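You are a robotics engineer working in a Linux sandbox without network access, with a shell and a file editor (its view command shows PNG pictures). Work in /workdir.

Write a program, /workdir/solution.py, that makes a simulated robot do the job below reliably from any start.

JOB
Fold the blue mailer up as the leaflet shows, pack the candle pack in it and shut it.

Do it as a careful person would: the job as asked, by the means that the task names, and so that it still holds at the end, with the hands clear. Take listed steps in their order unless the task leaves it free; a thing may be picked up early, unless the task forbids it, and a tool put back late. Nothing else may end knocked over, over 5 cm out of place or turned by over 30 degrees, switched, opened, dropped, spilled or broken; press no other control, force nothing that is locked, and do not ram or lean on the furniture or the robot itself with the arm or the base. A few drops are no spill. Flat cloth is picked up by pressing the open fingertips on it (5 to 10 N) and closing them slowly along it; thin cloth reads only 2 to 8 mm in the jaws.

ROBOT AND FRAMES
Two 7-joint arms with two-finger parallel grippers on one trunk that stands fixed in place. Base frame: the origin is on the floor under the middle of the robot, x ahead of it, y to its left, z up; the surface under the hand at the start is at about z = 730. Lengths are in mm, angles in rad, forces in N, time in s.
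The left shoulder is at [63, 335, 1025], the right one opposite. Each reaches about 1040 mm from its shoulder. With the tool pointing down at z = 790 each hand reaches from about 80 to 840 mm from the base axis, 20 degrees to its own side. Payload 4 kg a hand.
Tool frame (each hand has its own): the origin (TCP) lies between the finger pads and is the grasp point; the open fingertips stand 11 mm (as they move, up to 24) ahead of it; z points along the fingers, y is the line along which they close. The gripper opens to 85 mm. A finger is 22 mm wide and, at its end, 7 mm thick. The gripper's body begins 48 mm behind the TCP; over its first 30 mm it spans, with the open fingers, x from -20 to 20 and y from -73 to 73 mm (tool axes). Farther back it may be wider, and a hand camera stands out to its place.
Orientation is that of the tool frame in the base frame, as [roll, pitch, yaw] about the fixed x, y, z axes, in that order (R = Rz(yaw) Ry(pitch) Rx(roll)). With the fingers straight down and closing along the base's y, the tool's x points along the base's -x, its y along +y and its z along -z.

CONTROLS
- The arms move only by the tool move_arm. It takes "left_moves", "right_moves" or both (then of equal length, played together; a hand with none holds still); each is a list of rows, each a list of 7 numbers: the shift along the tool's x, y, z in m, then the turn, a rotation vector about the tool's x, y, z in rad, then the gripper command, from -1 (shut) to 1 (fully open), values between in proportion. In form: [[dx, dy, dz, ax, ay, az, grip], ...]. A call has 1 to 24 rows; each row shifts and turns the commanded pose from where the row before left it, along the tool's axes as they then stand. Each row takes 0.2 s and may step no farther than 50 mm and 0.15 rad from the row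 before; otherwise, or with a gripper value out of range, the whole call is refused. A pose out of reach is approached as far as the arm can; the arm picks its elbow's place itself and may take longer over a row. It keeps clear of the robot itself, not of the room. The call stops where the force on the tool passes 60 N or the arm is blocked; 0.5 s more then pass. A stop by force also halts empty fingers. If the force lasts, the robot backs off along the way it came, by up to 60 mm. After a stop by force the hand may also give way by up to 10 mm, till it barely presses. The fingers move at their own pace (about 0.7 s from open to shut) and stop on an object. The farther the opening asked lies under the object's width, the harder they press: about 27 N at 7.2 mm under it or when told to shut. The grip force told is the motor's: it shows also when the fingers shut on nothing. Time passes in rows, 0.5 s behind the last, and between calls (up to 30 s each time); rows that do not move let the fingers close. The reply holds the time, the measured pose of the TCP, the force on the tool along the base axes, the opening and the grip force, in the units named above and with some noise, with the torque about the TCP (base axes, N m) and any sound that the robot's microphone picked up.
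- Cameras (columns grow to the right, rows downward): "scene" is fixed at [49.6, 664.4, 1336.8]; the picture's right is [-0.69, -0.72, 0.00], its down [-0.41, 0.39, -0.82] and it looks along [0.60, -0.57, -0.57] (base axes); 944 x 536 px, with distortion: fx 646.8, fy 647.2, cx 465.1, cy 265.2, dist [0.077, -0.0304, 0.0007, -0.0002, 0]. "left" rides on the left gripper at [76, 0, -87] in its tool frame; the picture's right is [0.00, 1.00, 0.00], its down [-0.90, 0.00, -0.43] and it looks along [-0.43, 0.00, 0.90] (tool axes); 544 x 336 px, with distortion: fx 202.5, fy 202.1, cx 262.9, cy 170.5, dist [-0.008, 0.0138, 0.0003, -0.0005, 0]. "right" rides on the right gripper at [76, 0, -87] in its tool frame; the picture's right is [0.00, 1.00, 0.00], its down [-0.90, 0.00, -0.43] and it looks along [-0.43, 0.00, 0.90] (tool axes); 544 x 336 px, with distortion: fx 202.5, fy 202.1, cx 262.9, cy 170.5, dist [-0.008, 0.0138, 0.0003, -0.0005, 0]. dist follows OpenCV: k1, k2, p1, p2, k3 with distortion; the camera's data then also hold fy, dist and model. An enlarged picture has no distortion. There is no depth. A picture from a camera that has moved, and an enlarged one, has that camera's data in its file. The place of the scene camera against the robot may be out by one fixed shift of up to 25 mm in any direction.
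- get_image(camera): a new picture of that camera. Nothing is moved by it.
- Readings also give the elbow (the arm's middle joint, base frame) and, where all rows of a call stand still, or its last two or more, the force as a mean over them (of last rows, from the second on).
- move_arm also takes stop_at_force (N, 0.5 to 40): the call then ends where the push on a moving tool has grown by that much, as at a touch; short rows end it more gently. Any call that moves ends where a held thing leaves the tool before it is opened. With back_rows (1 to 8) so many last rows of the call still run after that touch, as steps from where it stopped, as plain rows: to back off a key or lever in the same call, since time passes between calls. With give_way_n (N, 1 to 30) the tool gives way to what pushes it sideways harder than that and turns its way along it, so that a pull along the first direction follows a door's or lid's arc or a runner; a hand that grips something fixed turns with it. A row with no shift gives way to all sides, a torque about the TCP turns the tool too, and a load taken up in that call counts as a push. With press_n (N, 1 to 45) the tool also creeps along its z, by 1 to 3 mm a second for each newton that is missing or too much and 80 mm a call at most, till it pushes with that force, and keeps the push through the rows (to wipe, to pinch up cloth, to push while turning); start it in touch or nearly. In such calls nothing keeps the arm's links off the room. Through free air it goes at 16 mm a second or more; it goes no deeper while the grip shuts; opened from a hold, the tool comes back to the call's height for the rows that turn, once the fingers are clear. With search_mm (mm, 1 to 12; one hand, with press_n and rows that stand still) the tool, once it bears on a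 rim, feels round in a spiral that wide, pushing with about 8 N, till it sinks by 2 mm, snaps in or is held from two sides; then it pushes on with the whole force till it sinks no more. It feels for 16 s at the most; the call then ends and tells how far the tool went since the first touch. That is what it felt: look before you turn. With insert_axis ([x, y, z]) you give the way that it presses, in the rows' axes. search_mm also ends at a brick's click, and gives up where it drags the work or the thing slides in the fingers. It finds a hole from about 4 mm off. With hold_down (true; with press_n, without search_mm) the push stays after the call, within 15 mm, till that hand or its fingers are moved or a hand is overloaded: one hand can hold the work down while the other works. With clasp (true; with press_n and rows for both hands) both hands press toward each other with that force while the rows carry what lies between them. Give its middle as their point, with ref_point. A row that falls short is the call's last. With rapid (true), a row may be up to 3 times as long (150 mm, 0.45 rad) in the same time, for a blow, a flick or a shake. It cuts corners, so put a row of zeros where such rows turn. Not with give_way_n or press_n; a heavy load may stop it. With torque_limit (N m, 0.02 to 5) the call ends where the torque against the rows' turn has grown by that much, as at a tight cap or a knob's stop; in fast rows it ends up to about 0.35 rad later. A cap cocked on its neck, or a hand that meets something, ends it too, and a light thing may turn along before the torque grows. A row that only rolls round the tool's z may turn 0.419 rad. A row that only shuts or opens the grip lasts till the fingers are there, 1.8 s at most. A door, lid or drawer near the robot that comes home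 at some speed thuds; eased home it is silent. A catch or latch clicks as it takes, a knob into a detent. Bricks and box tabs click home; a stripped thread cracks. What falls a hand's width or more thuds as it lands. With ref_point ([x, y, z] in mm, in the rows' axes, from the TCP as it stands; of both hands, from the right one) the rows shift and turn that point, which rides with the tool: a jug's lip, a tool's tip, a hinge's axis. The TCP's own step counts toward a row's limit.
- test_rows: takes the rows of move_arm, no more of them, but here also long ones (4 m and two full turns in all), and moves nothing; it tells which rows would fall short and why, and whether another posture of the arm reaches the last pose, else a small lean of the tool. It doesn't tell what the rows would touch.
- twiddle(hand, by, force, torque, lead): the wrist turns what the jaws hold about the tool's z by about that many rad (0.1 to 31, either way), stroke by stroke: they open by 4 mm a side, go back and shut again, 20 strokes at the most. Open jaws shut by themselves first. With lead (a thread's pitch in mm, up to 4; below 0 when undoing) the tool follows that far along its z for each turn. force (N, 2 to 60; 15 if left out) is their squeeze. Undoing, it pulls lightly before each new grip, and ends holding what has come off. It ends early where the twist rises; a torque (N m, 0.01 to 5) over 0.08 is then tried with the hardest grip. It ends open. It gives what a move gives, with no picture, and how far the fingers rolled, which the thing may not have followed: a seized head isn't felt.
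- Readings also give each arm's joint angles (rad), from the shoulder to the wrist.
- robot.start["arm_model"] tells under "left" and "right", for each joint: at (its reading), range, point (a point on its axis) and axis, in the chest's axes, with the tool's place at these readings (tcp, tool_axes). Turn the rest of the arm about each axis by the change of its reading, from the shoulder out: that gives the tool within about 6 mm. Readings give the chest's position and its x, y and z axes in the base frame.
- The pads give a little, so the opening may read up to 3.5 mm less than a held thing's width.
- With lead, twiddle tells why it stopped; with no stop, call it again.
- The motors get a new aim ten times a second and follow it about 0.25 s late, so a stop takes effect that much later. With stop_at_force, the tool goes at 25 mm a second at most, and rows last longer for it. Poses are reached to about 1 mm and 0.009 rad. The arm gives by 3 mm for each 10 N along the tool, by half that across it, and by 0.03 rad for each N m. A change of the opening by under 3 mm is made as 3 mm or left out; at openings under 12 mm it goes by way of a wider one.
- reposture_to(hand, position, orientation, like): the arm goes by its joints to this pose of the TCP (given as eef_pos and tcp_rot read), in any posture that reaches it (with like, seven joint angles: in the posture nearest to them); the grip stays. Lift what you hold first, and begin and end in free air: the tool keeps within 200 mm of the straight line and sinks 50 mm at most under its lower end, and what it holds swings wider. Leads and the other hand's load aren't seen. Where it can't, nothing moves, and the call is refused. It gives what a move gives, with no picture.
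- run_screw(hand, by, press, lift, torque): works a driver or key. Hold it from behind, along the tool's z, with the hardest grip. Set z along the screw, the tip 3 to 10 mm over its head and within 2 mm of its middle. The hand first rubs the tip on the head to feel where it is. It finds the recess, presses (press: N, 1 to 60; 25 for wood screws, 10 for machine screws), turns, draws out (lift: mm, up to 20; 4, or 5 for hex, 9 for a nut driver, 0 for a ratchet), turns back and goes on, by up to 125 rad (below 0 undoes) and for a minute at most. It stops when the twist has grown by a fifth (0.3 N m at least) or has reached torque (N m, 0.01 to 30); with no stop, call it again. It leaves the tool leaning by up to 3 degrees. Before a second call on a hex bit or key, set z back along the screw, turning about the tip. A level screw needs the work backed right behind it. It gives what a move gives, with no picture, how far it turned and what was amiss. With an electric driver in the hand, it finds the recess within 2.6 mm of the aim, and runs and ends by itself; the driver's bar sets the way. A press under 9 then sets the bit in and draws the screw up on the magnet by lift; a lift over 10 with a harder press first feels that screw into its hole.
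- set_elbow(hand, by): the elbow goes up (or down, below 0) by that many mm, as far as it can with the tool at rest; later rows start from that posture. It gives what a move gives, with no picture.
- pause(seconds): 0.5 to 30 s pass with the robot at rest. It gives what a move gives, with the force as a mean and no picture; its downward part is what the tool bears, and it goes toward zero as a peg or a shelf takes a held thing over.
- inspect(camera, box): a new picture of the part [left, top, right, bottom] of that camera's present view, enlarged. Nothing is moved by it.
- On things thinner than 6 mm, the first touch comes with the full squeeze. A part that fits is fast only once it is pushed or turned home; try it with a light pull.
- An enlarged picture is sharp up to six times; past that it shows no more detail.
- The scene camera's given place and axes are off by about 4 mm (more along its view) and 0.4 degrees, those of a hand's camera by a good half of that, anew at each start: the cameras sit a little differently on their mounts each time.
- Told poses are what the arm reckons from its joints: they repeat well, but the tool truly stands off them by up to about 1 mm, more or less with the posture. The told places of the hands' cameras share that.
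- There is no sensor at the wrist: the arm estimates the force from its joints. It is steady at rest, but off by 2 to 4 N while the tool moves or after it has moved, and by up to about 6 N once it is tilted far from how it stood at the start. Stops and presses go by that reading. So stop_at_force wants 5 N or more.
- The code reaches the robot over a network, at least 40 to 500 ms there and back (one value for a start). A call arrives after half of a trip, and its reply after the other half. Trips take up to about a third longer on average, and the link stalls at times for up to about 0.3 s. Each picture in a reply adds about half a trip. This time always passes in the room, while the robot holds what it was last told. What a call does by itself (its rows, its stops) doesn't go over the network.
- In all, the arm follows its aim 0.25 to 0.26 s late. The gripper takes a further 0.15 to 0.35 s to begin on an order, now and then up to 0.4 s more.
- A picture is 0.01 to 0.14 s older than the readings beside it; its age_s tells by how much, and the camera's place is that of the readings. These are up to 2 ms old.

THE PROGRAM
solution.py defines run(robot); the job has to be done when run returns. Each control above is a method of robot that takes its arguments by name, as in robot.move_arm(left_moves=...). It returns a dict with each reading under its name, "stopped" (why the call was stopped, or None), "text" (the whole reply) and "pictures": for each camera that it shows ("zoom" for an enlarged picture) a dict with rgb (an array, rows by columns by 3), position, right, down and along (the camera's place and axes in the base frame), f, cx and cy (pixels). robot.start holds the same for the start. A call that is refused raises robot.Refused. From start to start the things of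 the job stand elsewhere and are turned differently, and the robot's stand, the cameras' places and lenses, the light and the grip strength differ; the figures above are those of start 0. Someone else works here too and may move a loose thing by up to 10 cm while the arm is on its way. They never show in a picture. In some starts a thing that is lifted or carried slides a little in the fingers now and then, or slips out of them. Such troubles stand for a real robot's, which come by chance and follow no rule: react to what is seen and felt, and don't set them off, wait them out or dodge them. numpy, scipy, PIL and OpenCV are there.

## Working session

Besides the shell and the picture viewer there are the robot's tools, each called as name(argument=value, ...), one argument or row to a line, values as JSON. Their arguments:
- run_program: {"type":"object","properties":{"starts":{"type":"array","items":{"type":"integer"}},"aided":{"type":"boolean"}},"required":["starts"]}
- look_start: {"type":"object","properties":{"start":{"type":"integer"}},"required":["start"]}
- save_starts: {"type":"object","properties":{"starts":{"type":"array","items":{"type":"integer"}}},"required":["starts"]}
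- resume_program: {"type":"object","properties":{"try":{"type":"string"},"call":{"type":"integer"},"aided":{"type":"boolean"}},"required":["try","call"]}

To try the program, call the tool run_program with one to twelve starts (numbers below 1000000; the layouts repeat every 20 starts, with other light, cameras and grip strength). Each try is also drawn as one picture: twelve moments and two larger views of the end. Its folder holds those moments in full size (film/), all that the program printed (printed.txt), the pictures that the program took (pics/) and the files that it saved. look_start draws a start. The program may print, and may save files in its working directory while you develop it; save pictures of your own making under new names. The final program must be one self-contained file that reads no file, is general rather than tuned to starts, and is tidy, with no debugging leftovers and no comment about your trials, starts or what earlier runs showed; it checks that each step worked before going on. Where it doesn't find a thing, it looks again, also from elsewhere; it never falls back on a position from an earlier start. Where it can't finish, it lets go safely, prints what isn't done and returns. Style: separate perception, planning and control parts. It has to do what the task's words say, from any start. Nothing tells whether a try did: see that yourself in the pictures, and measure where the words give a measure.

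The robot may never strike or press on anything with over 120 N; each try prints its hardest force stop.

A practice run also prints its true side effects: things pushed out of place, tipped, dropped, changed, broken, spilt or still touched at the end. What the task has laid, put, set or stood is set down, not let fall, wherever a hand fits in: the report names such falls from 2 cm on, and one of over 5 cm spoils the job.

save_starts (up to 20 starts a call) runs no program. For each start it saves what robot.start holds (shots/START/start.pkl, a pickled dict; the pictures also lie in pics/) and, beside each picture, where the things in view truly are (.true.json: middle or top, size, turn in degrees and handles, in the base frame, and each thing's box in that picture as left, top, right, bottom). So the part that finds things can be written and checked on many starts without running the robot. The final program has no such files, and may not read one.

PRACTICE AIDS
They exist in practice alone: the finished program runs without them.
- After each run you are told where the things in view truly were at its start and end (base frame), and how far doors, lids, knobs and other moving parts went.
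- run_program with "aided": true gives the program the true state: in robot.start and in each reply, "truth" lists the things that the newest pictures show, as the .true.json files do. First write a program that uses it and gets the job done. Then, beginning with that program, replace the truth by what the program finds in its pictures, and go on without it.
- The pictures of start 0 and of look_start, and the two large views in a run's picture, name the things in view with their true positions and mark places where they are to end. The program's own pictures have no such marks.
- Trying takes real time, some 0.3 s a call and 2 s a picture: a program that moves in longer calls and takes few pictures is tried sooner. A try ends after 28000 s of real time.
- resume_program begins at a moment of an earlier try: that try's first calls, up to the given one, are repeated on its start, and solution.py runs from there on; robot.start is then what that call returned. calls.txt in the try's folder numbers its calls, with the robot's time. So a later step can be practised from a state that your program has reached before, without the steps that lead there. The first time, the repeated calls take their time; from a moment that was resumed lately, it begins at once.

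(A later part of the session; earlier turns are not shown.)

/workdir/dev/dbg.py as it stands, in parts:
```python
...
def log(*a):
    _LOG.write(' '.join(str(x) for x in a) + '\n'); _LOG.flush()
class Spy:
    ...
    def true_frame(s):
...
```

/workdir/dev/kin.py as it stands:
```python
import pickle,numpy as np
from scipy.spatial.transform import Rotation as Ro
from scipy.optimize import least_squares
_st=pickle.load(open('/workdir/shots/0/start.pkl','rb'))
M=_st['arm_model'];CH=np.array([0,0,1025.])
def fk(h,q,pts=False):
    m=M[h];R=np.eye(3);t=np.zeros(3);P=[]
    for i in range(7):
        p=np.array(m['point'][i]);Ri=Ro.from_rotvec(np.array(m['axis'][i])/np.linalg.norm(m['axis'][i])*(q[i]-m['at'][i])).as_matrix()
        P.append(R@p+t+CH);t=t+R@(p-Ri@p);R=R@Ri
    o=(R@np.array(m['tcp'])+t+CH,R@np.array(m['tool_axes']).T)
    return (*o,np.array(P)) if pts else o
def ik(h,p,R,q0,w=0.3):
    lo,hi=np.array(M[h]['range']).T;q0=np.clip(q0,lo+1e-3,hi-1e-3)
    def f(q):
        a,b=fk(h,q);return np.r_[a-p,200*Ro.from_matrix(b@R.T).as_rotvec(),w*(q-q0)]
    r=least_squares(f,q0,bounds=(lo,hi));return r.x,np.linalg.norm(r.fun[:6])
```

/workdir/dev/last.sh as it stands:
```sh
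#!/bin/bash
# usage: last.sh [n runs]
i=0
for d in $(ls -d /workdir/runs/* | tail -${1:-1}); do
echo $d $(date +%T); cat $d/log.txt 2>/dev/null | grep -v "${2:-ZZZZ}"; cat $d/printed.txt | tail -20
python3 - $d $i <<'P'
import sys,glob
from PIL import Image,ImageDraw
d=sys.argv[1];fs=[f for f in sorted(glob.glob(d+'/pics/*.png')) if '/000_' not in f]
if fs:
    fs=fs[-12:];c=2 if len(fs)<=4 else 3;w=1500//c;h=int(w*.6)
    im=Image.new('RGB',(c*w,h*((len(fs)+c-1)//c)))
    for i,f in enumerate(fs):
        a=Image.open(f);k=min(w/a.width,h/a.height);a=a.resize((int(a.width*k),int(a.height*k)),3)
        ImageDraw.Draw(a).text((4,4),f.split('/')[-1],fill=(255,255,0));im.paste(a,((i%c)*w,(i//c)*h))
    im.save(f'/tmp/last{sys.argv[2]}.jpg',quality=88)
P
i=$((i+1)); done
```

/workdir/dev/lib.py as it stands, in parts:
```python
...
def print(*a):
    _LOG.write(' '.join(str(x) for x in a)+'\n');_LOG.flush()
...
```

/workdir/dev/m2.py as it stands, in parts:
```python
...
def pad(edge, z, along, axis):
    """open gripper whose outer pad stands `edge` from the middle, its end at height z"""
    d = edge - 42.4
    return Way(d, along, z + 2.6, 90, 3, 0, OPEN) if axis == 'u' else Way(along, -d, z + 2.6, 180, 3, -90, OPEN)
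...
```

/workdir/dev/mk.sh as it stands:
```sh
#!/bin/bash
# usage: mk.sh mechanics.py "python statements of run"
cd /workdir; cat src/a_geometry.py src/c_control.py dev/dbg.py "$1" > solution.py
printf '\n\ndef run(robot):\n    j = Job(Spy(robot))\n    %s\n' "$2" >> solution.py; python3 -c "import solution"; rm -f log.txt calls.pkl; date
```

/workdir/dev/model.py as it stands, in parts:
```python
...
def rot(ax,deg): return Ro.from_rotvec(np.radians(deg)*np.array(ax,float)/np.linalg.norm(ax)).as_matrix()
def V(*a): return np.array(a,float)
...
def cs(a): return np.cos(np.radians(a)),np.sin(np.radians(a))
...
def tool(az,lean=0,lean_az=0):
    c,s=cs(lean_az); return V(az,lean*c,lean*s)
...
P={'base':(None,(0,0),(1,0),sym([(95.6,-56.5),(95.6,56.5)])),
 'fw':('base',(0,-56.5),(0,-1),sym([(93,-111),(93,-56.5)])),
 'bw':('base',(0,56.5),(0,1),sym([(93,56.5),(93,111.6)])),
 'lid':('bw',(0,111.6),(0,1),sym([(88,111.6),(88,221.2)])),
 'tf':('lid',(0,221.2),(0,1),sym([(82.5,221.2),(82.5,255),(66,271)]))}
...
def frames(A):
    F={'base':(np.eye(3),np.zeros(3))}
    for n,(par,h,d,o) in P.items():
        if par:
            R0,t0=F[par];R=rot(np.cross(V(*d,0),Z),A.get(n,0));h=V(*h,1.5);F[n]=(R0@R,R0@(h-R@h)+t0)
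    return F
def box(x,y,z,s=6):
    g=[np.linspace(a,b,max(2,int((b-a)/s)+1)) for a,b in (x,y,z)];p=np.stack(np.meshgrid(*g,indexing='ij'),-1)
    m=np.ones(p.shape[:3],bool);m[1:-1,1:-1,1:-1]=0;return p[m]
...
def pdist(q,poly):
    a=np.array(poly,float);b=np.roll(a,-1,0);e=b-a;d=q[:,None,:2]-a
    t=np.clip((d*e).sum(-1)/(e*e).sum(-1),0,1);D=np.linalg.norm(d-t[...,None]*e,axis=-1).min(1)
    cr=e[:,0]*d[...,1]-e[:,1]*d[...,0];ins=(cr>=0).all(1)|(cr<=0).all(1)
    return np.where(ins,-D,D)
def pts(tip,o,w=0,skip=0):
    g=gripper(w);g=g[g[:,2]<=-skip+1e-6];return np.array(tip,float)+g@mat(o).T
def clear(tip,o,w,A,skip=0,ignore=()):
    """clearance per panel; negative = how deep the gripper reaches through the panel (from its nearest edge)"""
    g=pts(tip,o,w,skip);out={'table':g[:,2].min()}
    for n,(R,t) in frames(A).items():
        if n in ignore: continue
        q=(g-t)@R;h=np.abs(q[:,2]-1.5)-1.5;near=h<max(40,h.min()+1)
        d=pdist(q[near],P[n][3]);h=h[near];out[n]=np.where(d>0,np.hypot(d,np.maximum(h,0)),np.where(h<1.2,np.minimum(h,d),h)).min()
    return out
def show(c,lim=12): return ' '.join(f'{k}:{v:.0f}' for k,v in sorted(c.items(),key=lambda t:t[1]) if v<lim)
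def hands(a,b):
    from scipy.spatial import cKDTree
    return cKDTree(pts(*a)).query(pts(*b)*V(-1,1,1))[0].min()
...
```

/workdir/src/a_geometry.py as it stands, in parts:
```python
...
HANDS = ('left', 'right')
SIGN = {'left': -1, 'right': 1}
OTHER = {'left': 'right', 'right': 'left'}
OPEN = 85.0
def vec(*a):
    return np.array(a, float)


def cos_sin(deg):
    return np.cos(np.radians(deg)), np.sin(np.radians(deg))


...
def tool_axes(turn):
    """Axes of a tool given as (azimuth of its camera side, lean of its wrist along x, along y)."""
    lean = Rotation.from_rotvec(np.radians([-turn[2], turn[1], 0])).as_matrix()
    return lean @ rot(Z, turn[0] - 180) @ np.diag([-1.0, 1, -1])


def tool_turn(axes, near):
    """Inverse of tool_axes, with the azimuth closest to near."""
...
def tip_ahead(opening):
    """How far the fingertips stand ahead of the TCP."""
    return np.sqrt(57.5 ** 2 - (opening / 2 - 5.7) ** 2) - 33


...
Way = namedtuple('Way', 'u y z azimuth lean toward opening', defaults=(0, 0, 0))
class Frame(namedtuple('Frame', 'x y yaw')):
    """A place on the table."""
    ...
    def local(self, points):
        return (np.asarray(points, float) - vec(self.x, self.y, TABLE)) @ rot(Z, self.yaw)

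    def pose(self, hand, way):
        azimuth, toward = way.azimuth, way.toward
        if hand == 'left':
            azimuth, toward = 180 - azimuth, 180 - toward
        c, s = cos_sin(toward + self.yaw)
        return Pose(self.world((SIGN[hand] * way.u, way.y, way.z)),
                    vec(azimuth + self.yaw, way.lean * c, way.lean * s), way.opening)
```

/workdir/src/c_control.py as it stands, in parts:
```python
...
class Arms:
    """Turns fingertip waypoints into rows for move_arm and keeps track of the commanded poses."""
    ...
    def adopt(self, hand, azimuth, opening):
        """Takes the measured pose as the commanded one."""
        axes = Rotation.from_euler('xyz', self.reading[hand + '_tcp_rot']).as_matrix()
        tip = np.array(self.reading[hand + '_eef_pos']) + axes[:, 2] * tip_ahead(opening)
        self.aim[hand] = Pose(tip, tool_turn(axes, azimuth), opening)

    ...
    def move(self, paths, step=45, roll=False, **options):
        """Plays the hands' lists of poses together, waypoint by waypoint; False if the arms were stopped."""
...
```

```bash
cd /workdir && cat > dev/reach.py <<'E'
import sys; sys.path.insert(0,'/workdir/dev')
exec(open('/workdir/src/a_geometry.py').read())
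import kin
np.set_printoptions(precision=0,suppress=True,linewidth=160)
from scipy.optimize import least_squares
def solve(h,pose,q3=-25):
    R=tool_axes(pose.turn);p=pose.tip-R[:,2]*tip_ahead(pose.opening)
    az=pose.turn[0];q0=np.radians([0,35,q3,100,0,60,SIGN[h]*az-28])
    def f(q):
        a,b=kin.fk(h,q);return np.r_[a-p,200*Rotation.from_matrix(b@R.T).as_rotvec(),30*(q[2]-q0[2]),.3*(q-q0)]
    r=least_squares(f,q0);return np.degrees(r.x),np.linalg.norm(r.fun[:6])
def check(ways,q3=-25,boxes=((440,200,-95),(480,110,-90),(480,-30,-92))):
    for name,w in ways.items():
        for h in HANDS:
            print(f'{name:10s}{h[0]}',*['['+','.join('%4.0f'%x for x in q[[1,3,4,5,6]])+']'+('!' if e>2 else ' ') for q,e in (solve(h,Frame(*b).pose(h,w),q3) for b in boxes)])
E
cat > /tmp/t4.py <<'E'
exec(open('/workdir/dev/reach.py').read())
print('q2 q4 q5 q6 q7')
check({'s270_45':Way(110,0,45,270,46,-12,50),'s270_0':Way(92,0,20,270,10,-90,10),'lift270':Way(170,0,2,270,3,0,85),'s90_45':Way(110,0,45,90,50,-28,50),'s90_0':Way(92,0,20,90,25,-90,10),
 'bear0':Way(124,84,20,180,40,35),'bear145':Way(68,30,28,180,28,-55),'fear':Way(124,-80,23,180,15,-55),'fwlift':Way(35,-70,2,180,3,-90,85),'wing0':Way(120,60,130,180,15,0),'wing100':Way(78,25,130,80,15,-90),'wing0b':Way(120,60,130,0,15,0),'wing100b':Way(78,25,130,260,15,-90)})
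E
python3 /tmp/t4.py
```

```text
q2 q4 q5 q6 q7
s270_45   l [  53, 111, -34,  43, 243]  [  51, 117, -55,  33, 250]  [  51, 119, -81,  26, 260] 
s270_45   r [  50, 123,  30, -27, 119]  [  51, 119,-105,  23, 272]  [  50, 123, -80,  27, 265] 
s270_0    l [  36, 127,  60,  17, 121]  [  40, 118,  52,  24, 112]  [  45, 104,  45,  33, 107] 
s270_0    r [  53,  84,  40,  48,  92]  [  49,  94,  42,  40, 103]  [  42, 111,  49,  30, 104] 
lift270   l [  45, 115,  32,  28, 163]  [  46, 111,  31,  29, 147]  [  49, 103,  29,  34, 134] 
lift270   r [  52,  95,  29,  38, 108]  [  51,  97,  28,  37, 125]  [  46, 109,  31,  30, 134] 
s90_45    l [  53, 123, -57,  35,  97]  [  53, 130, -96,  30, 120]  [  53, 131,  49, -34, -44] 
s90_45    r [  53, 131,   1, -48, -36]  [  53, 130,  29, -38, -39]  [  53, 135,  52, -35, -41] 
s90_0     l [  39, 143, -32, -29,  33]  [  40, 132, 118,  29,-138]  [  44, 118,  91,  32,-124] 
s90_0     r [  52,  93,  65,  48,-117]  [  47, 106,  76,  38,-116]  [  42, 125,  99,  32,-133] 
bear0     l [  68,  62,  -2,  83, 104]  [  69,  61,  -8,  78,  96]  [  70,  59, -12,  74,  88] 
bear0     r [  65,  71, -21,  55,  77]  [  70,  58, -15,  70,  82]  [  67,  66, -12,  71,  91] 
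bear145   l [  40, 134,  26, -11,  77]  [  41, 129, -17, -13,  99]  [  44, 118, -59, -15, 125] 
bear145   r [  49, 102, -96, -29, 138]  [  46, 110,  97,  19, -40]  [  42, 125, -42, -16, 110] 
fear      l [  34, 142, -35,  -3, 142]  [  34, 138, -64,  -8, 145]  [  37, 128,  80,  14, -19] 
fear      r [  43, 109,  58,  29, -26]  [  40, 119,  65,  20, -16]  [  35, 134, -80, -13, 143] 
fwlift    l [  40, 132,  66,  18,  13]  [  44, 119,  47,  25,  17]  [  49, 102,  37,  35,  16] 
fwlift    r [  59,  76,  31,  51,   4]  [  54,  89,  34,  43,  13]  [  46, 110,  41,  31,  12] 
wing0     l [  34,  97,  -1,  53, 100]  [  36,  94,  -1,  51,  84]  [  40,  87,   2,  51,  69] 
wing0     r [  42,  83,   8,  47,  40]  [  42,  82,   5,  51,  58]  [  36,  93,   0,  48,  73] 
wing100   l [  20, 122,  23,  26, -35]  [  26, 112,  31,  34, -59]  [  34,  98,  35,  43, -73] 
wing100   r [  45,  77,  36,  60, -93]  [  40,  87,  36,  51, -80]  [  30, 106,  34,  40, -73] 
wing0b    l [  34,  97,  -1,  53, -80]  [  36,  94,  -1,  51, -96]  [  40,  87,   2,  51,-111] 
wing0b    r [  42,  83,   8,  47,-140]  [  42,  82,   5,  51,-122]  [  36,  94,   0,  48,-107] 
wing100b  l [  20, 122,  23,  26, 145]  [  26, 112,  31,  34, 121]  [  34,  98,  35,  43, 107] 
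wing100b  r [  45,  77,  36,  60,  87]  [  40,  87,  36,  51, 100]  [  30, 106,  34,  40, 107] 
```

```bash
cd /workdir && cat > /tmp/t5.py <<'E'
import sys; sys.path.insert(0,'/workdir/dev')
from model import *
def lifter(u,a,w,lean):
    c,s=cs(a); r=54.5 if a<80 else 42
    y=-56.5-r*c-1.5*s+w/2; z=1.5+r*s-1.5*c+ (11*np.sin(np.radians(lean)))
    return (V(u,y,z),tool(180,lean,0),w)
for u in (45,55):
 for h in [((5,20,5),0,30,-10),((10,20,5),0,32,0),((10,20,5),180,40,0),((10,25,5),180,40,-10),((15,22,5),270,35,5),((15,22,5),225,38,0),((15,22,5),315,32,0)]:
  H=(h[0],tool(*h[1:]),0)
  print(u,h,'hands',V(*[hands(H,lifter(u,*p)) for p in ((0,85,0),(45,85,0),(60,85,0),(90,85,0),(90,30,25),(150,30,25))]),'|',*[show(clear(*H,dict(bw=82,fw=a,rfe=e),ignore=('base','table')),10)+' |' for a,e in ((0,0),(90,0),(150,-30))])
print(show(clear(*lifter(50,90,85,0),dict(bw=82,fw=90)),25)); print(show(clear(*lifter(50,150,30,25),dict(bw=82,fw=150,rfe=-30)),25))
E
python3 /tmp/t5.py
```

```text
45 ((5, 20, 5), 0, 30, -10) hands [14.3 13.2  5.8  2.2 43.4 28.4] | lid:-39 table:-1 bw:6 | lid:-39 table:-1 bw:6 | lid:-39 table:-1 fw:6 bw:6 |
45 ((10, 20, 5), 0, 32, 0) hands [17.2 27.7 21.   6.5 59.1 38.5] | lid:-35 bw:-5 table:-1 rlw:5 | lid:-35 bw:-5 table:-1 rlw:5 | lid:-35 bw:-5 table:-1 rlw:5 fw:8 |
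45 ((10, 20, 5), 180, 40, 0) hands [21.1 15.3  5.6  3.5 43.2 12.7] | lid:-26 bw:-11 table:-2 rlw:1 rbe:7 | lid:-26 bw:-11 table:-2 rlw:1 rbe:7 | lid:-26 bw:-11 table:-2 rlw:1 fw:4 rbe:7 |
45 ((10, 25, 5), 180, 40, -10) hands [15.   4.4  4.5  2.7 32.1 12.3] | lid:-29 bw:-4 table:-3 rlw:3 | lid:-29 bw:-4 table:-3 rlw:3 | lid:-29 bw:-4 table:-3 fw:2 rlw:3 |
45 ((15, 22, 5), 270, 35, 5) hands [11.8 16.5 16.3 14.  64.4 47.8] | rlw:-23 lid:-14 table:0 | rlw:-23 lid:-14 table:0 | rlw:-23 lid:-14 table:0 |
45 ((15, 22, 5), 225, 38, 0) hands [ 3.2  2.5  3.2  3.5 44.2 38. ] | lid:-43 rlw:-11 table:-3 bw:7 | lid:-43 rlw:-11 table:-3 bw:7 | lid:-43 rlw:-11 table:-3 bw:7 rfe:7 fw:7 |
45 ((15, 22, 5), 315, 32, 0) hands [24.  31.7 25.   6.  60.4 45.1] | lid:-38 bw:-8 rlw:-7 table:-2 rbe:2 | lid:-38 bw:-8 rlw:-7 table:-2 rbe:2 | lid:-38 bw:-8 rlw:-7 table:-2 rbe:2 |
55 ((5, 20, 5), 0, 30, -10) hands [14.6 17.  10.6  3.1 50.9 37.2] | lid:-39 table:-1 bw:6 | lid:-39 table:-1 bw:6 | lid:-39 table:-1 fw:6 bw:6 |
55 ((10, 20, 5), 0, 32, 0) hands [17.2 32.  26.8  6.9 66.7 47.1] | lid:-35 bw:-5 table:-1 rlw:5 | lid:-35 bw:-5 table:-1 rlw:5 | lid:-35 bw:-5 table:-1 rlw:5 fw:8 |
55 ((10, 20, 5), 180, 40, 0) hands [23.1 16.5 11.3  7.5 47.9 20.6] | lid:-26 bw:-11 table:-2 rlw:1 rbe:7 | lid:-26 bw:-11 table:-2 rlw:1 rbe:7 | lid:-26 bw:-11 table:-2 rlw:1 fw:4 rbe:7 |
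55 ((10, 25, 5), 180, 40, -10) hands [14.5  6.2  6.7  3.3 38.7 19.9] | lid:-29 bw:-4 table:-3 rlw:3 | lid:-29 bw:-4 table:-3 rlw:3 | lid:-29 bw:-4 table:-3 fw:2 rlw:3 |
55 ((15, 22, 5), 270, 35, 5) hands [21.7 26.2 26.1 22.1 73.  57.3] | rlw:-23 lid:-14 table:0 | rlw:-23 lid:-14 table:0 | rlw:-23 lid:-14 table:0 |
55 ((15, 22, 5), 225, 38, 0) hands [ 3.   1.4  3.6  3.4 52.1 45. ] | lid:-43 rlw:-11 table:-3 bw:7 | lid:-43 rlw:-11 table:-3 bw:7 | lid:-43 rlw:-11 table:-3 bw:7 rfe:7 fw:7 |
55 ((15, 22, 5), 315, 32, 0) hands [24.1 36.7 30.4 12.2 69.  54.4] | lid:-38 bw:-8 rlw:-7 table:-2 rbe:2 | lid:-38 bw:-8 rlw:-7 table:-2 rbe:2 | lid:-38 bw:-8 rlw:-7 table:-2 rbe:2 |
fw:-12 lid:10 rlw:23 bw:24
fw:-12 rlw:11 lid:12 base:21 table:24
```

```bash
cd /workdir && cat > /tmp/t5.py <<'E'
import sys; sys.path.insert(0,'/workdir/dev')
from model import *
from scipy.optimize import minimize
from scipy.spatial import cKDTree
def lifter(u,a,w,lean):
    c,s=cs(a); r=54.5 if a<80 else 42
    y=-56.5-r*c-1.5*s+w/2; z=1.5+r*s-1.5*c+ (11*np.sin(np.radians(lean)))
    return (V(u,y,z),tool(180,lean,0),w)
def panelpts(A,names):
    out=[]
    for n,(R,t) in frames(A).items():
        if n in names:
            p=np.array(P[n][3]);g=np.stack(np.meshgrid(np.arange(p[:,0].min(),p[:,0].max()+1,3),np.arange(p[:,1].min(),p[:,1].max()+1,3),[1.5]),-1).reshape(-1,3)
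            out.append(g[pdist(g,P[n][3])<=0.1]@R.T+t)
    return np.vstack(out)
u=65
for lid in (0,-12):
  names=('bw','lid','tf','rlw','rbe','fw','rfe')
  obst=np.vstack([panelpts(dict(bw=82,lid=lid,fw=a,rfe=e),names) for a,e in ((60,0),(90,0),(110,0))])
  t1=cKDTree(obst);t2=cKDTree(np.vstack([pts(*lifter(u,*p)) for p in ((0,85,0),(30,85,0),(60,85,10),(90,85,20),(90,30,25),(110,30,25))])*V(-1,1,1))
  def f(x,full=False):
    g=pts(V(x[0],x[1],3+8*np.sin(np.radians(x[3]))),tool(*x[2:]),0);a=t1.query(g)[0].min()-1.5;b=t2.query(g)[0].min();c=g[g[:,2]>-9][np.linalg.norm(g[:,:2]-x[:2],axis=1)>40][:,2].min()
    return (a,b,c) if full else -min(a,b-8,c-10)+max(0,x[0]-25)+max(0,x[3]-42)
  for az in (0,90,180,270):
    r=min((minimize(f,[20,y,az,30,t],method='Nelder-Mead',options=dict(maxfev=250,initial_simplex=V(20,y,az,30,t)+np.vstack([np.zeros(5),np.diag([-10,-10,20,6,15])]))) for y,t in ((10,-20),)),key=lambda r:r.fun)
    print(lid,r.x,V(*f(r.x,1)))
E
time python3 /tmp/t5.py
```

```text
0 [ 25.   12.1   0.3  26.3 -12.4] [ 2.4 16.9 37.2]
0 [ 16.6   6.9  92.5  30.7 -19.2] [ 0.5 13.8 31.9]
0 [ 18.1   7.3 145.9  41.4  -5.1] [ 3.5 13.  24. ]
0 [ 25.   11.2 270.4  33.7 -14. ] [15.4 23.4 30.1]
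-12 [20.   9.6  5.2 24.2 -5.2] [ 5.2 13.2 40.5]
-12 [ 19.7   6.4  81.4  32.4 -26.5] [ 5.  13.  30.8]
-12 [ 24.9   9.5 133.1  41.4  -9.1] [ 7.5 15.4 24.5]
-12 [ 25.   14.7 271.5  34.3 -12.7] [19.6 27.6 29.6]
real	3m58.265s
user	3m57.865s
sys	0m0.114s
```

```bash
cd /workdir
cp /tmp/t3.py dev/place.py
cat > dev/m3.py <<'E'


class Job:
    def __init__(s, robot):
        s.robot = robot; robot.job = s; s.box = None; s.arms = Arms(robot)
        try: s.look()
        except Exception: pass
    def look(s):
        new = s.robot.true_frame()
        log('   frame', np.array(new), '' if s.box is None else (s.box.local((new.x, new.y, 0))[:2], round(new.yaw - s.box.yaw, 1))); s.box = new
    def go(s, tag='', step=45, **paths):
        s.robot.tag = tag
        opts = {k: paths.pop(k) for k in list(paths) if k not in HANDS}
        ok = s.arms.move({h: [w if isinstance(w, Pose) else s.box.pose(h, w) for w in (p if isinstance(p, list) else [p])] for h, p in paths.items()}, step, **opts)
        if not ok and 'stop_at_force' not in opts: log('   NOT OK')
        return ok
    def do(s, hand, tag, path, step=45, **opts): return s.go(tag, step, **{hand: path}, **opts)
    def roll(s, **az):
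        s.robot.tag = 'roll'; s.arms.roll({h: s.box.pose(h, Way(0, 0, 0, a)).turn[0] for h, a in az.items()})
    def snap(s, *a, **k): s.robot.snap(*a, **k)
    def posture(s, hand, way):
        p = s.box.pose(hand, way); R = tool_axes(p.turn); s.robot.tag = 'posture'
        like = [0.0, .6, -.45, 1.7, .4, 1.0, float(np.radians(SIGN[hand] * (p.turn[0] if hand == 'right' else p.turn[0]) - 50))]
        s.arms.reading = s.robot.reposture_to(hand=hand, position=list(map(float, p.tip - R[:, 2] * tip_ahead(s.arms.aim[hand].opening))), orientation=list(map(float, Rotation.from_matrix(R).as_euler('xyz'))), like=like)
        s.arms.adopt(hand, p.turn[0], s.arms.aim[hand].opening)

def aligned(tip, back, camera, opening, near):
    t = tool_turn(np.column_stack([camera, np.cross(camera, back), -back]), near)
    return Way(*tip, t[0], np.hypot(t[1], t[2]), np.degrees(np.arctan2(t[2], t[1])), opening)
def axes_of(way):
    c, s = cos_sin(way.toward); return tool_axes((way.azimuth, way.lean * c, way.lean * s))
def drawn_back(way, by):
    return Way(*(vec(*way[:3]) - by * axes_of(way)[:, 2]), *way[3:])
def jaw(point, out, azimuth, lean, tilt, opening):
    camera = vec(*cos_sin(azimuth), 0); (cl, sl), (ct, st) = cos_sin(lean), cos_sin(tilt)
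    across, up = out * cl - Z * sl, out * sl + Z * cl
    return aligned(vec(*point) - across * opening / 2 + up * 11 * abs(st), up * ct + camera * st, camera * ct - up * st, opening, azimuth)
def finger_on(point, normal, azimuth, lean, toward):
    way = Way(0, 0, 0, azimuth, lean, toward); a = np.abs(normal @ axes_of(way))
    return Way(*(point + normal * (11 * a[0] + 7.5 * a[1])), *way[3:])
def lift_path(hinge, length):
    out = [(hinge + length + 7, 14), (hinge + length + 5, 1), (hinge + length + 3, -.6), (hinge + length - 4, -.6)]
    return out, [(hinge + length * cos_sin(a)[0] - c, length * cos_sin(a)[1] - .6) for a, c in ((10, 7), (20, 6), (30, 5), (45, 3.5), (60, 2))] + [(hinge + 11, length - 8), (hinge + 4, length - 16)]
def on_ear(wall, ear, opening=0, off=0, g=37):
    c, s = cos_sin(g); R = rot(X, wall) @ rot(-Y, ear)
    return aligned(vec(92.4, 56.5, 1.5) + R @ vec(21, 24, off), R @ vec(c, s, 0), R @ vec(-s, c, 0), opening, 90 + wall)
PARK = Way(200, -40, 150, 180, 25, 0)

def back_wall(j, goal):
    j.posture('left', Way(150, 60, 170, 120, 0, 0, OPEN)); j.posture('right', Way(150, 0, 170, 180, 20, 0, OPEN))
    down, up = lift_path(92.4, 53.1); pad = lambda u, z: jaw((u, 80, z), X, 90, 3, 0, OPEN)
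    j.go('over', left=pad(155, 50), right=Way(30, 25, 40, 180, 38, -40))
    j.go('hold', 15, right=Way(30, 25, -5, 180, 38, -40)); j.look()
    j.go('edge', 20, left=[pad(*p) for p in down])
    j.go('lift', 8, left=[pad(*p) for p in up]); j.look()
    j.go('erect', 15, left=on_ear(0, 90, OPEN, 40))
    j.go('pinch', 15, left=[on_ear(0, 90)] * 3)
    j.go('unhold', right=[Way(35, 20, 25, 180, 38, -40), PARK])
    start = j.box; n = 4
    ear = lambda a: np.interp(a, (0, 90, 130, 150), (90, 20, -12, -29))
    j.go('half', left=[on_ear(a, ear(a)) for a in range(8, 49, 8)])
    j.go('carry', 20, left=[Frame(*(np.array(start) + (np.array(goal) - start) * k / n)).pose('left', on_ear(48, ear(48))) for k in range(1, n + 1)])
    j.box = goal
    j.go('over', left=[on_ear(a, ear(a)) for a in range(56, 137, 8)])
    j.go('over', left=[on_ear(a, ear(a)) for a in (143, 150, 152)])
    j.go('back', left=[on_ear(a, e) for a, e in ((143, -22), (130, -12), (115, -2), (100, 5), (84, 8))])
    w = on_ear(84, 8, 30); j.go('open', left=[w] * 3)
    j.go('away', left=[drawn_back(w, 70), PARK]); j.look(); j.snap()

def front_grip(opening, z=34): return jaw((58, -56.5 - opening / 2, z), -Y, 180, 0, -28, opening)
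def on_front(a, tilt=-25):
    c, s = cos_sin(a); return jaw((65, -56.5 - 42 * c - 1.5 * s, 1.5 + 42 * s - 1.5 * c), -Y, 180, 0, tilt, 30)
def front_wall(j):
    hold = Way(25, 11, -9, 270, 34, -14)
    down, up = lift_path(56.5, 54.5); pad = lambda y, z, tilt=0: jaw((65, -y, z), -Y, 180, 3, tilt, OPEN)
    j.roll(right=270)
    j.go('over', left=pad(122, 70), right=[drawn_back(hold, 110), drawn_back(hold, 40)])
    j.go('hold', 15, right=hold); j.look()
    j.go('edge', 20, left=[pad(*p) for p in down])
    j.go('lift', 8, left=[pad(*p, t) for p, t in zip(up, (0, 0, 0, 0, -5, -12, -18))]); j.look()
    j.go('narrow', left=[on_front(85)] * 3)
    for top in (150, 160):
        j.go('fold', 12, left=[on_front(a) for a in range(100, top + 1, 10)])
        j.go('relax', 15, left=[on_front(a) for a in range(top - 10, 69, -10)])
    j.go('place', left=front_grip(30)); j.go('pinch', left=[front_grip(0)] * 3); j.look()
    j.go('unhold', right=[drawn_back(hold, 40), drawn_back(hold, 110), PARK._replace(azimuth=270)]); j.roll(right=180); j.snap()

def on_ear_face(side, wall, e, lean, toward):
    R = rot(X, wall) @ rot(-Y, e); m = vec(1, side, 1)
    return finger_on(m * (vec(92.4, 56.5, 1.5) + R @ vec(38, 22, -1.5)), m * (R @ -Z), 180, lean, toward)
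def back_ear(e):
    E = (-20, 0, 20, 45, 70, 90, 115, 145)
    return on_ear_face(1, 83, e, np.interp(e, E, (40, 40, 40, 38, 32, 28, 28, 28)), np.interp(e, E, (35, 20, 5, -10, -20, -30, -45, -55)))
def front_ear(e): return on_ear_face(-1, 90, e, 18, np.interp(e, (-20, 90, 145), (-35, 0, 25)))
def ears(j, hand, tops=(150, 145)):
    for name, f, top in (('back', back_ear, tops[0]), ('front', front_ear, tops[1])):
        first = f(-35)
        j.do(hand, name + ' ear to', [drawn_back(first, 75), first])
        arc = list(np.linspace(-20, top, 12))
        j.do(hand, 'fold', [f(e) for e in arc], 15)
        j.do(hand, 'relax', [f(e) for e in np.linspace(top, 70, 6)[1:]] + [drawn_back(f(70), 80)], 20)
    j.snap()
def hand_over(j, taker):
    giver = OTHER[taker]
    j.do(taker, 'take', [drawn_back(front_grip(30), 60), front_grip(30)] + [front_grip(0)] * 3, 30)
    j.do(giver, 'give', [front_grip(30)] * 3 + [drawn_back(front_grip(30), 60), PARK], 30); j.look()
E
dev/mk.sh dev/m3.py "back_wall(j, Frame(490,90,-90)); front_wall(j); ears(j,'right'); hand_over(j,'right'); ears(j,'left',(160,155))"
```

```text
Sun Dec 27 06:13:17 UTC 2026
```

run_program(
  starts=[4],
  aided=true,
)

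```text
start 4: the program ran to its end; ended at 114 s after 48 calls; force stops 0; side effects: none; picture: runs/017_start4/film.png
truly, at the start (base frame, mm): blue mailer middle [478.0, 100.0, 731.0], turned -66.0 degrees; candle pack middle [644.0, -190.0, 748.0], turned -6.0 degrees; blue mailer inside top [482.0, 102.0, 733.0], turned -66.0 degrees; cooker leg middle [510.0, -315.0, 798.0], turned -90.0 degrees; cooker leg middle [555.0, -315.0, 798.0], turned -90.0 degrees; cooker leg middle [600.0, -315.0, 798.0], turned -90.0 degrees; cooker leg middle [645.0, -315.0, 798.0], turned -90.0 degrees; blue mailer right inner wall middle [554.0, -68.0, 731.0], turned to 0.0 degrees (shut 90.0, open 0.0); blue mailer right wall top middle [541.0, -41.0, 731.0], turned to 0.0 degrees (shut 90.0, open 0.0); blue mailer right front ear middle [451.0, -41.0, 731.0], turned to -0.0 degrees (shut 90.0, open 0.0); blue mailer right outer wall middle [529.0, -13.0, 731.0], turned to -0.0 degrees (shut 90.0, open 0.0); blue mailer left back ear middle [506.0, 241.0, 731.0], turned to 0.0 degrees (shut 90.0, open 0.0); wick knob middle [427.0, -355.0, 739.0], turned 90.0 degrees; blue mailer left outer wall middle [428.0, 213.0, 731.0], turned to -0.0 degrees (shut 90.0, open 0.0); blue mailer back wall middle [555.0, 134.0, 731.0], turned to -0.0 degrees (shut 90.0, open 0.0); blue mailer left wall top middle [416.0, 241.0, 731.0], turned to 0.0 degrees (shut 90.0, open 0.0)
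truly, at the end (base frame, mm): blue mailer middle [414.0, 130.0, 731.0], turned -92.0 degrees; candle pack middle [644.0, -190.0, 748.0], turned -6.0 degrees; blue mailer inside top [418.0, 130.0, 733.0], turned -92.0 degrees; blue mailer right back ear middle [476.0, 10.0, 756.0], turned to -4.1 degrees (shut 90.0, open 0.0); blue mailer right outer wall middle [409.0, 7.0, 732.0], turned to 0.0 degrees (shut 90.0, open 0.0); blue mailer right lid wing middle [502.0, 22.0, 837.0], turned to 1.4 degrees (shut 90.0, open 0.0); blue mailer right wall top middle [408.0, -24.0, 732.0], turned to 0.0 degrees (shut 90.0, open 0.0); blue mailer back wall middle [480.0, 127.0, 758.0], turned to 70.9 degrees (shut 90.0, open 0.0); blue mailer right inner wall middle [406.0, -55.0, 732.0], turned to 0.0 degrees (shut 90.0, open 0.0); blue mailer lid middle [507.0, 126.0, 835.0], turned to 0.1 degrees (shut 90.0, open 0.0); blue mailer left lid wing middle [511.0, 230.0, 837.0], turned to 0.0 degrees (shut 90.0, open 0.0); blue mailer right front ear middle [327.0, 16.0, 732.0], turned to 0.4 degrees (shut 90.0, open 0.0); blue mailer left inner wall middle [422.0, 314.0, 732.0], turned to 0.0 degrees (shut 90.0, open 0.0); blue mailer left back ear middle [482.0, 244.0, 757.0], turned to 5.3 degrees (shut 90.0, open 0.0); blue mailer left wall top middle [421.0, 284.0, 732.0], turned to 0.0 degrees (shut 90.0, open 0.0); link bar middle [562.0, 413.0, 748.0], turned -90.0 degrees
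truly, parts that move: blue mailer right inner wall turns from 90 (shut) to 0 (open) degrees: 0 at the start, 0 to 0 on the way, 0 at the end; blue mailer right wall top turns from 90 (shut) to 0 (open) degrees: 0 at the start, 0 to 0 on the way, 0 at the end; blue mailer right front ear turns from 90 (shut) to 0 (open) degrees: -0 at the start, -0 to 0.4 on the way, 0.4 at the end; blue mailer right outer wall turns from 90 (shut) to 0 (open) degrees: -0 at the start, -0 to 0.2 on the way, 0 at the end; blue mailer left back ear turns from 90 (shut) to 0 (open) degrees: 0 at the start, -26.2 to 90.2 on the way, 5.3 at the end; blue mailer left outer wall turns from 90 (shut) to 0 (open) degrees: -0 at the start, -0.6 to 0.2 on the way, 0 at the end; blue mailer back wall turns from 90 (shut) to 0 (open) degrees: -0 at the start, -0 to 144.6 on the way, 70.9 at the end; blue mailer left wall top turns from 90 (shut) to 0 (open) degrees: 0 at the start, 0 to 0.1 on the way, 0 at the end
```

```bash
cd /workdir && dev/last.sh | cut -c1-250
```

```text
/workdir/runs/017_start4 06:19:27
   frame [478.3 100.1 -65.9] 
[1] posture t=8.0 L(150,60,170) F(2,-2,-0) w85.0 q[-21,31,-45,103,25,57,-27] 
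[2] posture t=11.8 R(150,0,170) F(1,-2,-0) w85.0 q[4,45,-32,74,3,64,86] 
[3] over t=13.7 L(112,80,52) F(2,-1,0) w85.0 q[-9,42,-29,105,28,38,-59] R(30,26,41) F(1,-2,-0) q[5,54,-37,105,2,2,90] 
[4] hold t=15.0 R(29,27,8) F(3,-7,22) q[5,59,-36,105,4,-3,91] -> bm=(0,2,1|-0,0)
   frame [479.9 101.5 -65.9] (array([-0.6,  2. ]), np.float64(-0.0))
[5] edge t=16.7 L(102,80,2) F(6,-2,4) w85.0 q[-4,48,-24,105,31,32,-62] 
[6] lift t=20.4 L(54,79,39) F(2,-0,0) w85.0 q[-1,47,-28,98,28,40,-64] -> lbe=87
   frame [480.1 101.5 -65.9] (array([0.1, 0.3]), np.float64(0.0))
[7] erect t=22.2 L(52,80,22) F(3,-0,1) w85.0 q[-7,73,-35,55,12,88,-42] -> bm=(-1,0,1|-0,0) lbe=89
[8] pinch t=24.1 L(93,81,22) F(3,-0,-1) w3.3 q[-12,71,-36,59,14,88,-40] -> lbe=90
[9] unhold t=26.4 R(200,-40,150) F(0,-0,-1) q[-10,46,-39,82,2,61,93] -> bm=(0,0,2|-0,0)
[10] half t=29.5 L(105,59,31) F(-1,-0,1) w3.3 q[-34,47,-40,125,32,3,-23] -> bm=(0,-1,2|-0,1) bw=46 fw=1 lbe=52
[11] carry t=31.0 L(57,101,30) F(1,-0,0) w3.3 q[-37,64,-59,101,38,36,-3] -> bm=(14,3,2|-24,0) lbe=53
[12] over t=36.1 L(112,44,23) F(1,1,-1) w3.3 q[-62,99,-82,112,75,37,92] -> bm=(1,1,2|0,1) bw=135 lbe=-17 rbe=-1
[13] over t=37.9 L(110,41,25) F(0,2,6) w4.8 q[-61,95,-79,119,93,32,89] -> bm=(2,-1,3|0,2) bw=145 fw=2 lbe=-26 rbe=-14
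[14] back t=41.4 L(112,56,25) F(1,-2,-3) w3.3 q[-54,93,-80,95,47,48,59] -> bm=(-3,1,10|0,5) bw=80 lbe=8 lfe=1 lid=1 low=-1 rbe=-5
[15] open t=43.1 L(113,56,26) F(2,-2,-2) w30.0 q[-54,93,-80,95,47,48,59] -> bm=(-3,-1,1|1,0) bw=74 lbe=6 low=0
[16] away t=45.2 L(200,-40,150) F(-1,1,-0) q[-60,62,-89,108,45,64,50] 
   frame [489.   93.5 -89.3] (array([-3.5, -1. ]), np.float64(0.7))
[17] inspect t= 
[18] roll t=47.4 R(191,34,150) F(1,-1,0) q[-23,69,-85,81,47,75,127] 
[19] over t=49.5 L(65,-80,71) F(-1,-2,0) w84.9 q[-13,49,-64,117,61,53,4] R(46,5,24) F(2,-1,1) q[-10,68,-63,107,88,26,82] -> fw=1
[20] hold t=50.8 R(25,12,4) F(10,-4,22) q[-7,71,-61,105,93,25,79] -> bm=(-8,4,1|0,0) bw=71 lid=0
   frame [492.9 102.5 -89.3] (array([-9.,  4.]), np.float64(-0.0))
[21] edge t=52.7 L(65,-68,2) F(-2,-6,4) w85.0 q[-10,57,-55,117,72,48,-1] -> bm=(-1,0,1|0,0)
[22] lift t=56.2 L(64,-19,44) F(0,-1,-0) w84.9 q[-31,61,-67,113,65,42,22] -> bm=(-1,2,1|-1,0) fw=0
   frame [495.2 103.4 -90.4] (array([-0.9,  2.3]), np.float64(-1.1))
[23] narrow t=57.7 L(64,-47,48) F(0,-1,-1) w30.3 q[-39,65,-72,116,60,42,30] 
[24] fold t=59.8 L(64,-6,28) F(-1,-2,0) w30.3 q[-36,69,-70,108,59,45,35] 
[25] relax t=62.1 L(65,-58,44) F(1,0,-1) w30.3 q[-39,64,-72,118,61,40,28] -> bm=(-1,0,1|0,0)
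[26] fold t=64.5 L(64,-3,21) F(-0,-1,0) w30.3 q[-36,70,-70,107,60,45,35] 
[27] relax t=67.0 L(65,-58,44) F(1,1,0) w30.3 q[-39,64,-72,118,61,41,28] 
[28] place t=67.9 L(58,-57,39) F(1,0,0) w30.3 q[-40,67,-72,118,62,38,29] 
[29] pinch t=69.8 L(57,-56,38) F(0,-1,0) q[-40,67,-72,118,62,38,29] 
   frame [495.2 103.8 -90.4] (array([-0.4,  0. ]), np.float64(-0.0))
[30] unhold t=72.1 R(201,-41,150) F(0,0,-1) q[-32,60,-87,109,54,54,110] -> bm=(2,-1,1|0,0)
[31] roll t=73.9 R(200,-41,150) F(1,-0,-1) q[-25,39,-58,109,16,38,54] 
[32] inspect t= 
[33] back ear to t=76.6 R(116,93,20) F(2,-0,1) q[-4,79,-51,51,13,73,67] 
[34] fold t=80.1 R(65,31,28) F(-0,0,-0) q[41,43,3,108,23,0,26] -> bm=(-83,-34,1|-17,0) bw=72 rbe=-2 rlw=1
[35] relax t=82.8 R(158,14,95) F(-1,-1,-2) q[-17,45,-50,113,33,14,42] 
[36] front ear to t=84.5 R(115,-90,24) F(1,1,-1) q[29,38,-14,121,37,6,14] 
[37] fold t=87.6 R(68,-24,24) F(2,1,-0) q[6,58,-45,88,28,43,36] -> bm=(-91,-34,1|-17,0) rbe=-3
[38] relax t=90.1 R(143,-29,100) F(1,0,-1) q[-6,43,-49,105,30,35,35] -> rbe=-4
[39] inspect t= 
[40] take t=93.7 R(57,-56,39) F(1,0,-0) q[2,52,-44,108,31,17,32] 
[41] give t=97.1 L(199,-40,150) F(-1,-1,-0) q[-61,63,-89,106,45,66,53] 
   frame [ 462.   194.6 -107. ] (array([-90.6, -33.8]), np.float64(-16.6))
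[42] back ear to t=99.6 L(151,114,81) F(0,-3,-1) q[-15,84,-64,17,37,117,100] left hand out of reach, approached as far as the arm can: row 5 (row 5: joint 6 at its end (1 is at the shoulder); short by 8.0 mm and 0.017 rad) 
   NOT OK
[43] fold t=103.9 L(61,36,26) F(0,-2,-0) q[-35,48,-42,122,68,6,48] -> bm=(74,-25,1|14,0) bw=71 lbe=9
[44] relax t=106.6 L(159,14,95) F(-1,0,-0) q[-60,69,-77,95,39,61,89] -> bm=(75,-26,1|15,0) lbe=6
[45] front ear to t=108.3 L(116,-91,24) F(0,1,1) q[-58,54,-61,127,61,32,63] 
[46] fold t=111.4 L(64,-29,23) F(1,1,1) q[-37,63,-62,102,44,59,66] -> bm=(76,-27,1|15,0) lbe=5
[47] relax t=114.0 L(144,-28,100) F(0,-0,-1) q[-54,58,-72,102,41,62,78] 
[48] inspect t= 
```

View /tmp/last0.jpg

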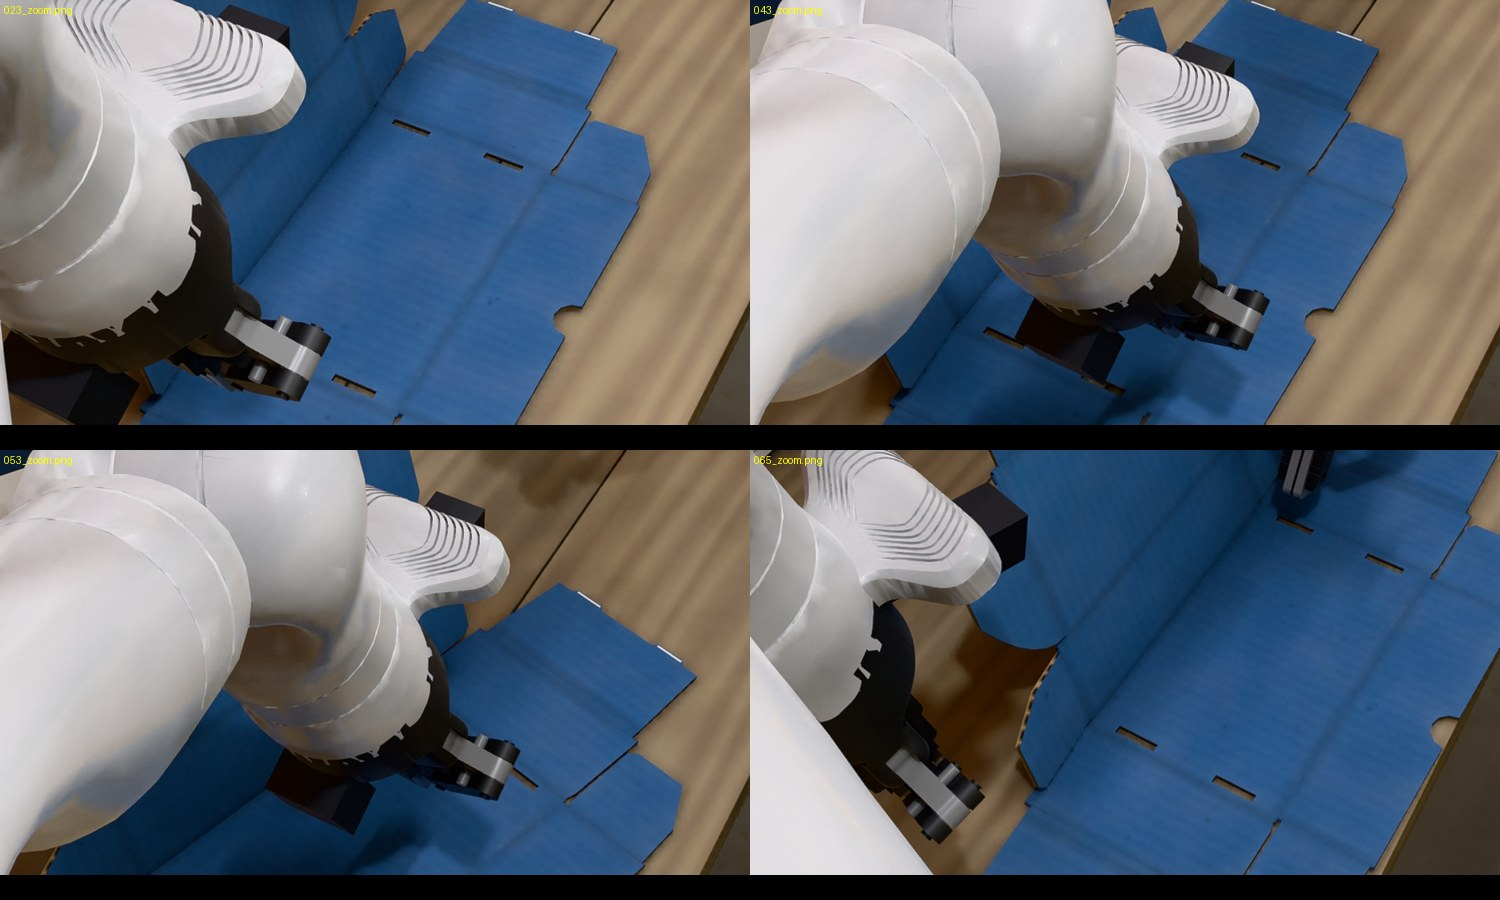

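```bash
cd /workdir
cat > /tmp/t6.py <<'E'
import sys; sys.path.insert(0,'/workdir/dev')
from model import *
def lifter(u,a,w,lean):
    c,s=cs(a); r=54.5 if a<80 else 42
    y=-56.5-r*c-1.5*s+w/2; z=1.5+r*s-1.5*c+ (11*np.sin(np.radians(lean)))
    return (V(u,y,z),tool(180,lean,0),w)
for u in (48,55):
 for h in [((15,15,7),270,36,-8),((15,20,7),270,38,-5),((10,20,7),270,40,-5)]:
  H=(h[0],tool(*h[1:]),0)
  print(u,h,'hands',V(*[hands(H,lifter(u,*p)) for p in ((0,85,0),(45,85,5),(60,85,12),(90,85,20),(90,30,25),(150,30,25))]),'|',*[show(clear(*H,dict(bw=73,fw=a,rfe=e),ignore=('base','table')),20)+' |' for a,e in ((0,0),(90,0),(120,0),(150,-30))])
E
python3 /tmp/t6.py
```

```text
48 ((15, 15, 7), 270, 36, -8) hands [12.3 28.3 41.3 57.5 61.3 50.2] | table:2 rlw:19 | table:2 rlw:19 | table:2 fw:14 rfe:14 rlw:19 | table:2 fw:4 rfe:10 rlw:19 |
48 ((15, 20, 7), 270, 38, -5) hands [17.  34.3 47.6 57.7 65.7 50.6] | table:2 rlw:10 lid:12 | table:2 rlw:10 lid:12 | table:2 rlw:10 lid:12 | table:2 fw:9 rlw:10 lid:12 rfe:15 |
48 ((10, 20, 7), 270, 40, -5) hands [15.1 34.4 48.3 53.8 62.7 46.1] | table:2 rlw:10 lid:12 | table:2 rlw:10 lid:12 | table:2 rlw:10 lid:12 fw:19 rfe:20 | table:2 fw:8 rlw:10 lid:12 rfe:14 |
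55 ((15, 15, 7), 270, 36, -8) hands [19.3 35.2 48.2 59.8 67.9 56.9] | table:2 rlw:19 | table:2 rlw:19 | table:2 fw:14 rfe:14 rlw:19 | table:2 fw:4 rfe:10 rlw:19 |
55 ((15, 20, 7), 270, 38, -5) hands [23.9 41.3 54.5 61.6 72.2 57.3] | table:2 rlw:10 lid:12 | table:2 rlw:10 lid:12 | table:2 rlw:10 lid:12 | table:2 fw:9 rlw:10 lid:12 rfe:15 |
55 ((10, 20, 7), 270, 40, -5) hands [22.1 41.3 55.1 59.7 69.2 52.8] | table:2 rlw:10 lid:12 | table:2 rlw:10 lid:12 | table:2 rlw:10 lid:12 fw:19 rfe:20 | table:2 fw:8 rlw:10 lid:12 rfe:14 |
```

```bash
cd /workdir && python3 - <<'E'
s=open('dev/m3.py').read()
s=s.replace("jaw((65, -56.5 - 42","jaw((52, -56.5 - 42").replace("hold = Way(25, 11, -9, 270, 34, -14)","hold = Way(15, 18, 16, 270, 37, -7)").replace("jaw((65, -y, z)","jaw((52, -y, z)")
s=s.replace("right=[drawn_back(hold, 110), drawn_back(hold, 40)])","right=[drawn_back(hold, 100), hold])").replace("j.go('hold', 15, right=hold); j.look()","j.go('hold', 12, right=hold._replace(z=-13)); j.look()")
s=s.replace("right=[drawn_back(hold, 40), drawn_back(hold, 110), PARK","right=[hold, drawn_back(hold, 100), PARK").replace("(0, 0, 0, 0, -5, -12, -18)","(0, 0, 0, 0, 0, -6, -12)")
s=s.replace("on_ear_face(1, 83, e","on_ear_face(1, 74, e").replace("(35, 20, 5, -10, -20, -30, -45, -55)","(25, 15, 5, -10, -20, -30, -45, -55)")
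s+='''
def straddle(u, z, lean, opening, tilt=8): return jaw((u, 0, z), X, 270, lean, tilt, opening)
def on_inner(outer, inner, lean, opening=40, r=40):
    p = vec(95.6, 1.5) + 55.4 * vec(*cos_sin(outer)) + 6.6 * vec(*cos_sin((outer + inner) / 2)) + r * vec(*cos_sin(inner)) + 1.5 * vec(*cos_sin(inner - 90))
    return straddle(*p, lean, opening)
def side_lift(j, hand):
    down, up = lift_path(155.5, 56); pad = lambda u, z: straddle(u, z, 3, OPEN, 0)
    j.do(hand, 'to', [pad(220, 130)._replace(azimuth=180)]); j.roll(**{hand: 270})
    j.do(hand, 'over', pad(220, 40))
    j.do(hand, 'edge', [pad(*p) for p in down], 20)
    j.do(hand, 'lift', [pad(*p) for p in up], 8)
    j.do(hand, 'narrow', [on_inner(10, 85, 8)] * 3)
    states = ((35, 105, 10), (55, 120, 15), (72, 138, 20), (88, 158, 20), (90, 180, 15))
    j.do(hand, 'crease', [on_inner(*s) for s in states[:3]], 12)
    j.do(hand, 'crease', [on_inner(*s) for s in states[3:]], 12); j.snap()
    j.do(hand, 'relax', [on_inner(*s) for s in ((85, 160, 20), (70, 135, 20), (55, 105, 20), (40, 70, 15))], 15)
    j.do(hand, 'up', [straddle(185, 115, 15, 40), straddle(225, 100, 30, 40)]); j.snap()
def side_roll(j, hand):
    j.do(hand, 'behind', [straddle(215, 45, 40, 40), straddle(180, 45, 42, 40)])
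    j.do(hand, 'push', [straddle(138, 52, 45, 40), straddle(115, 51, 45, 40), straddle(98, 46, 45, 40)], 12)
    j.do(hand, 'sweep', [straddle(97.3, 46, 25, 40)], 12); j.snap()
    j.do(hand, 'sweep', [straddle(97.3, 36, 10, 40), straddle(97.3, 25, 0, 40)], 8)
    for w in (28, 18): j.do(hand, 'close', [straddle(97.3, 25, 0, w)] * 3)
    j.snap()
    j.do(hand, 'close', [straddle(92.3, 25, 0, 0)] * 4); j.snap()
'''
open('dev/m3.py','w').write(s)
E
dev/mk.sh dev/m3.py "front_wall(j); ears(j,'right'); hand_over(j,'right'); ears(j,'left',(160,155)); j.go('press', 8, right=front_grip(0, 25)); side_lift(j,'left'); side_roll(j,'left')"
```

```text
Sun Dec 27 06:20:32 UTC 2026
```

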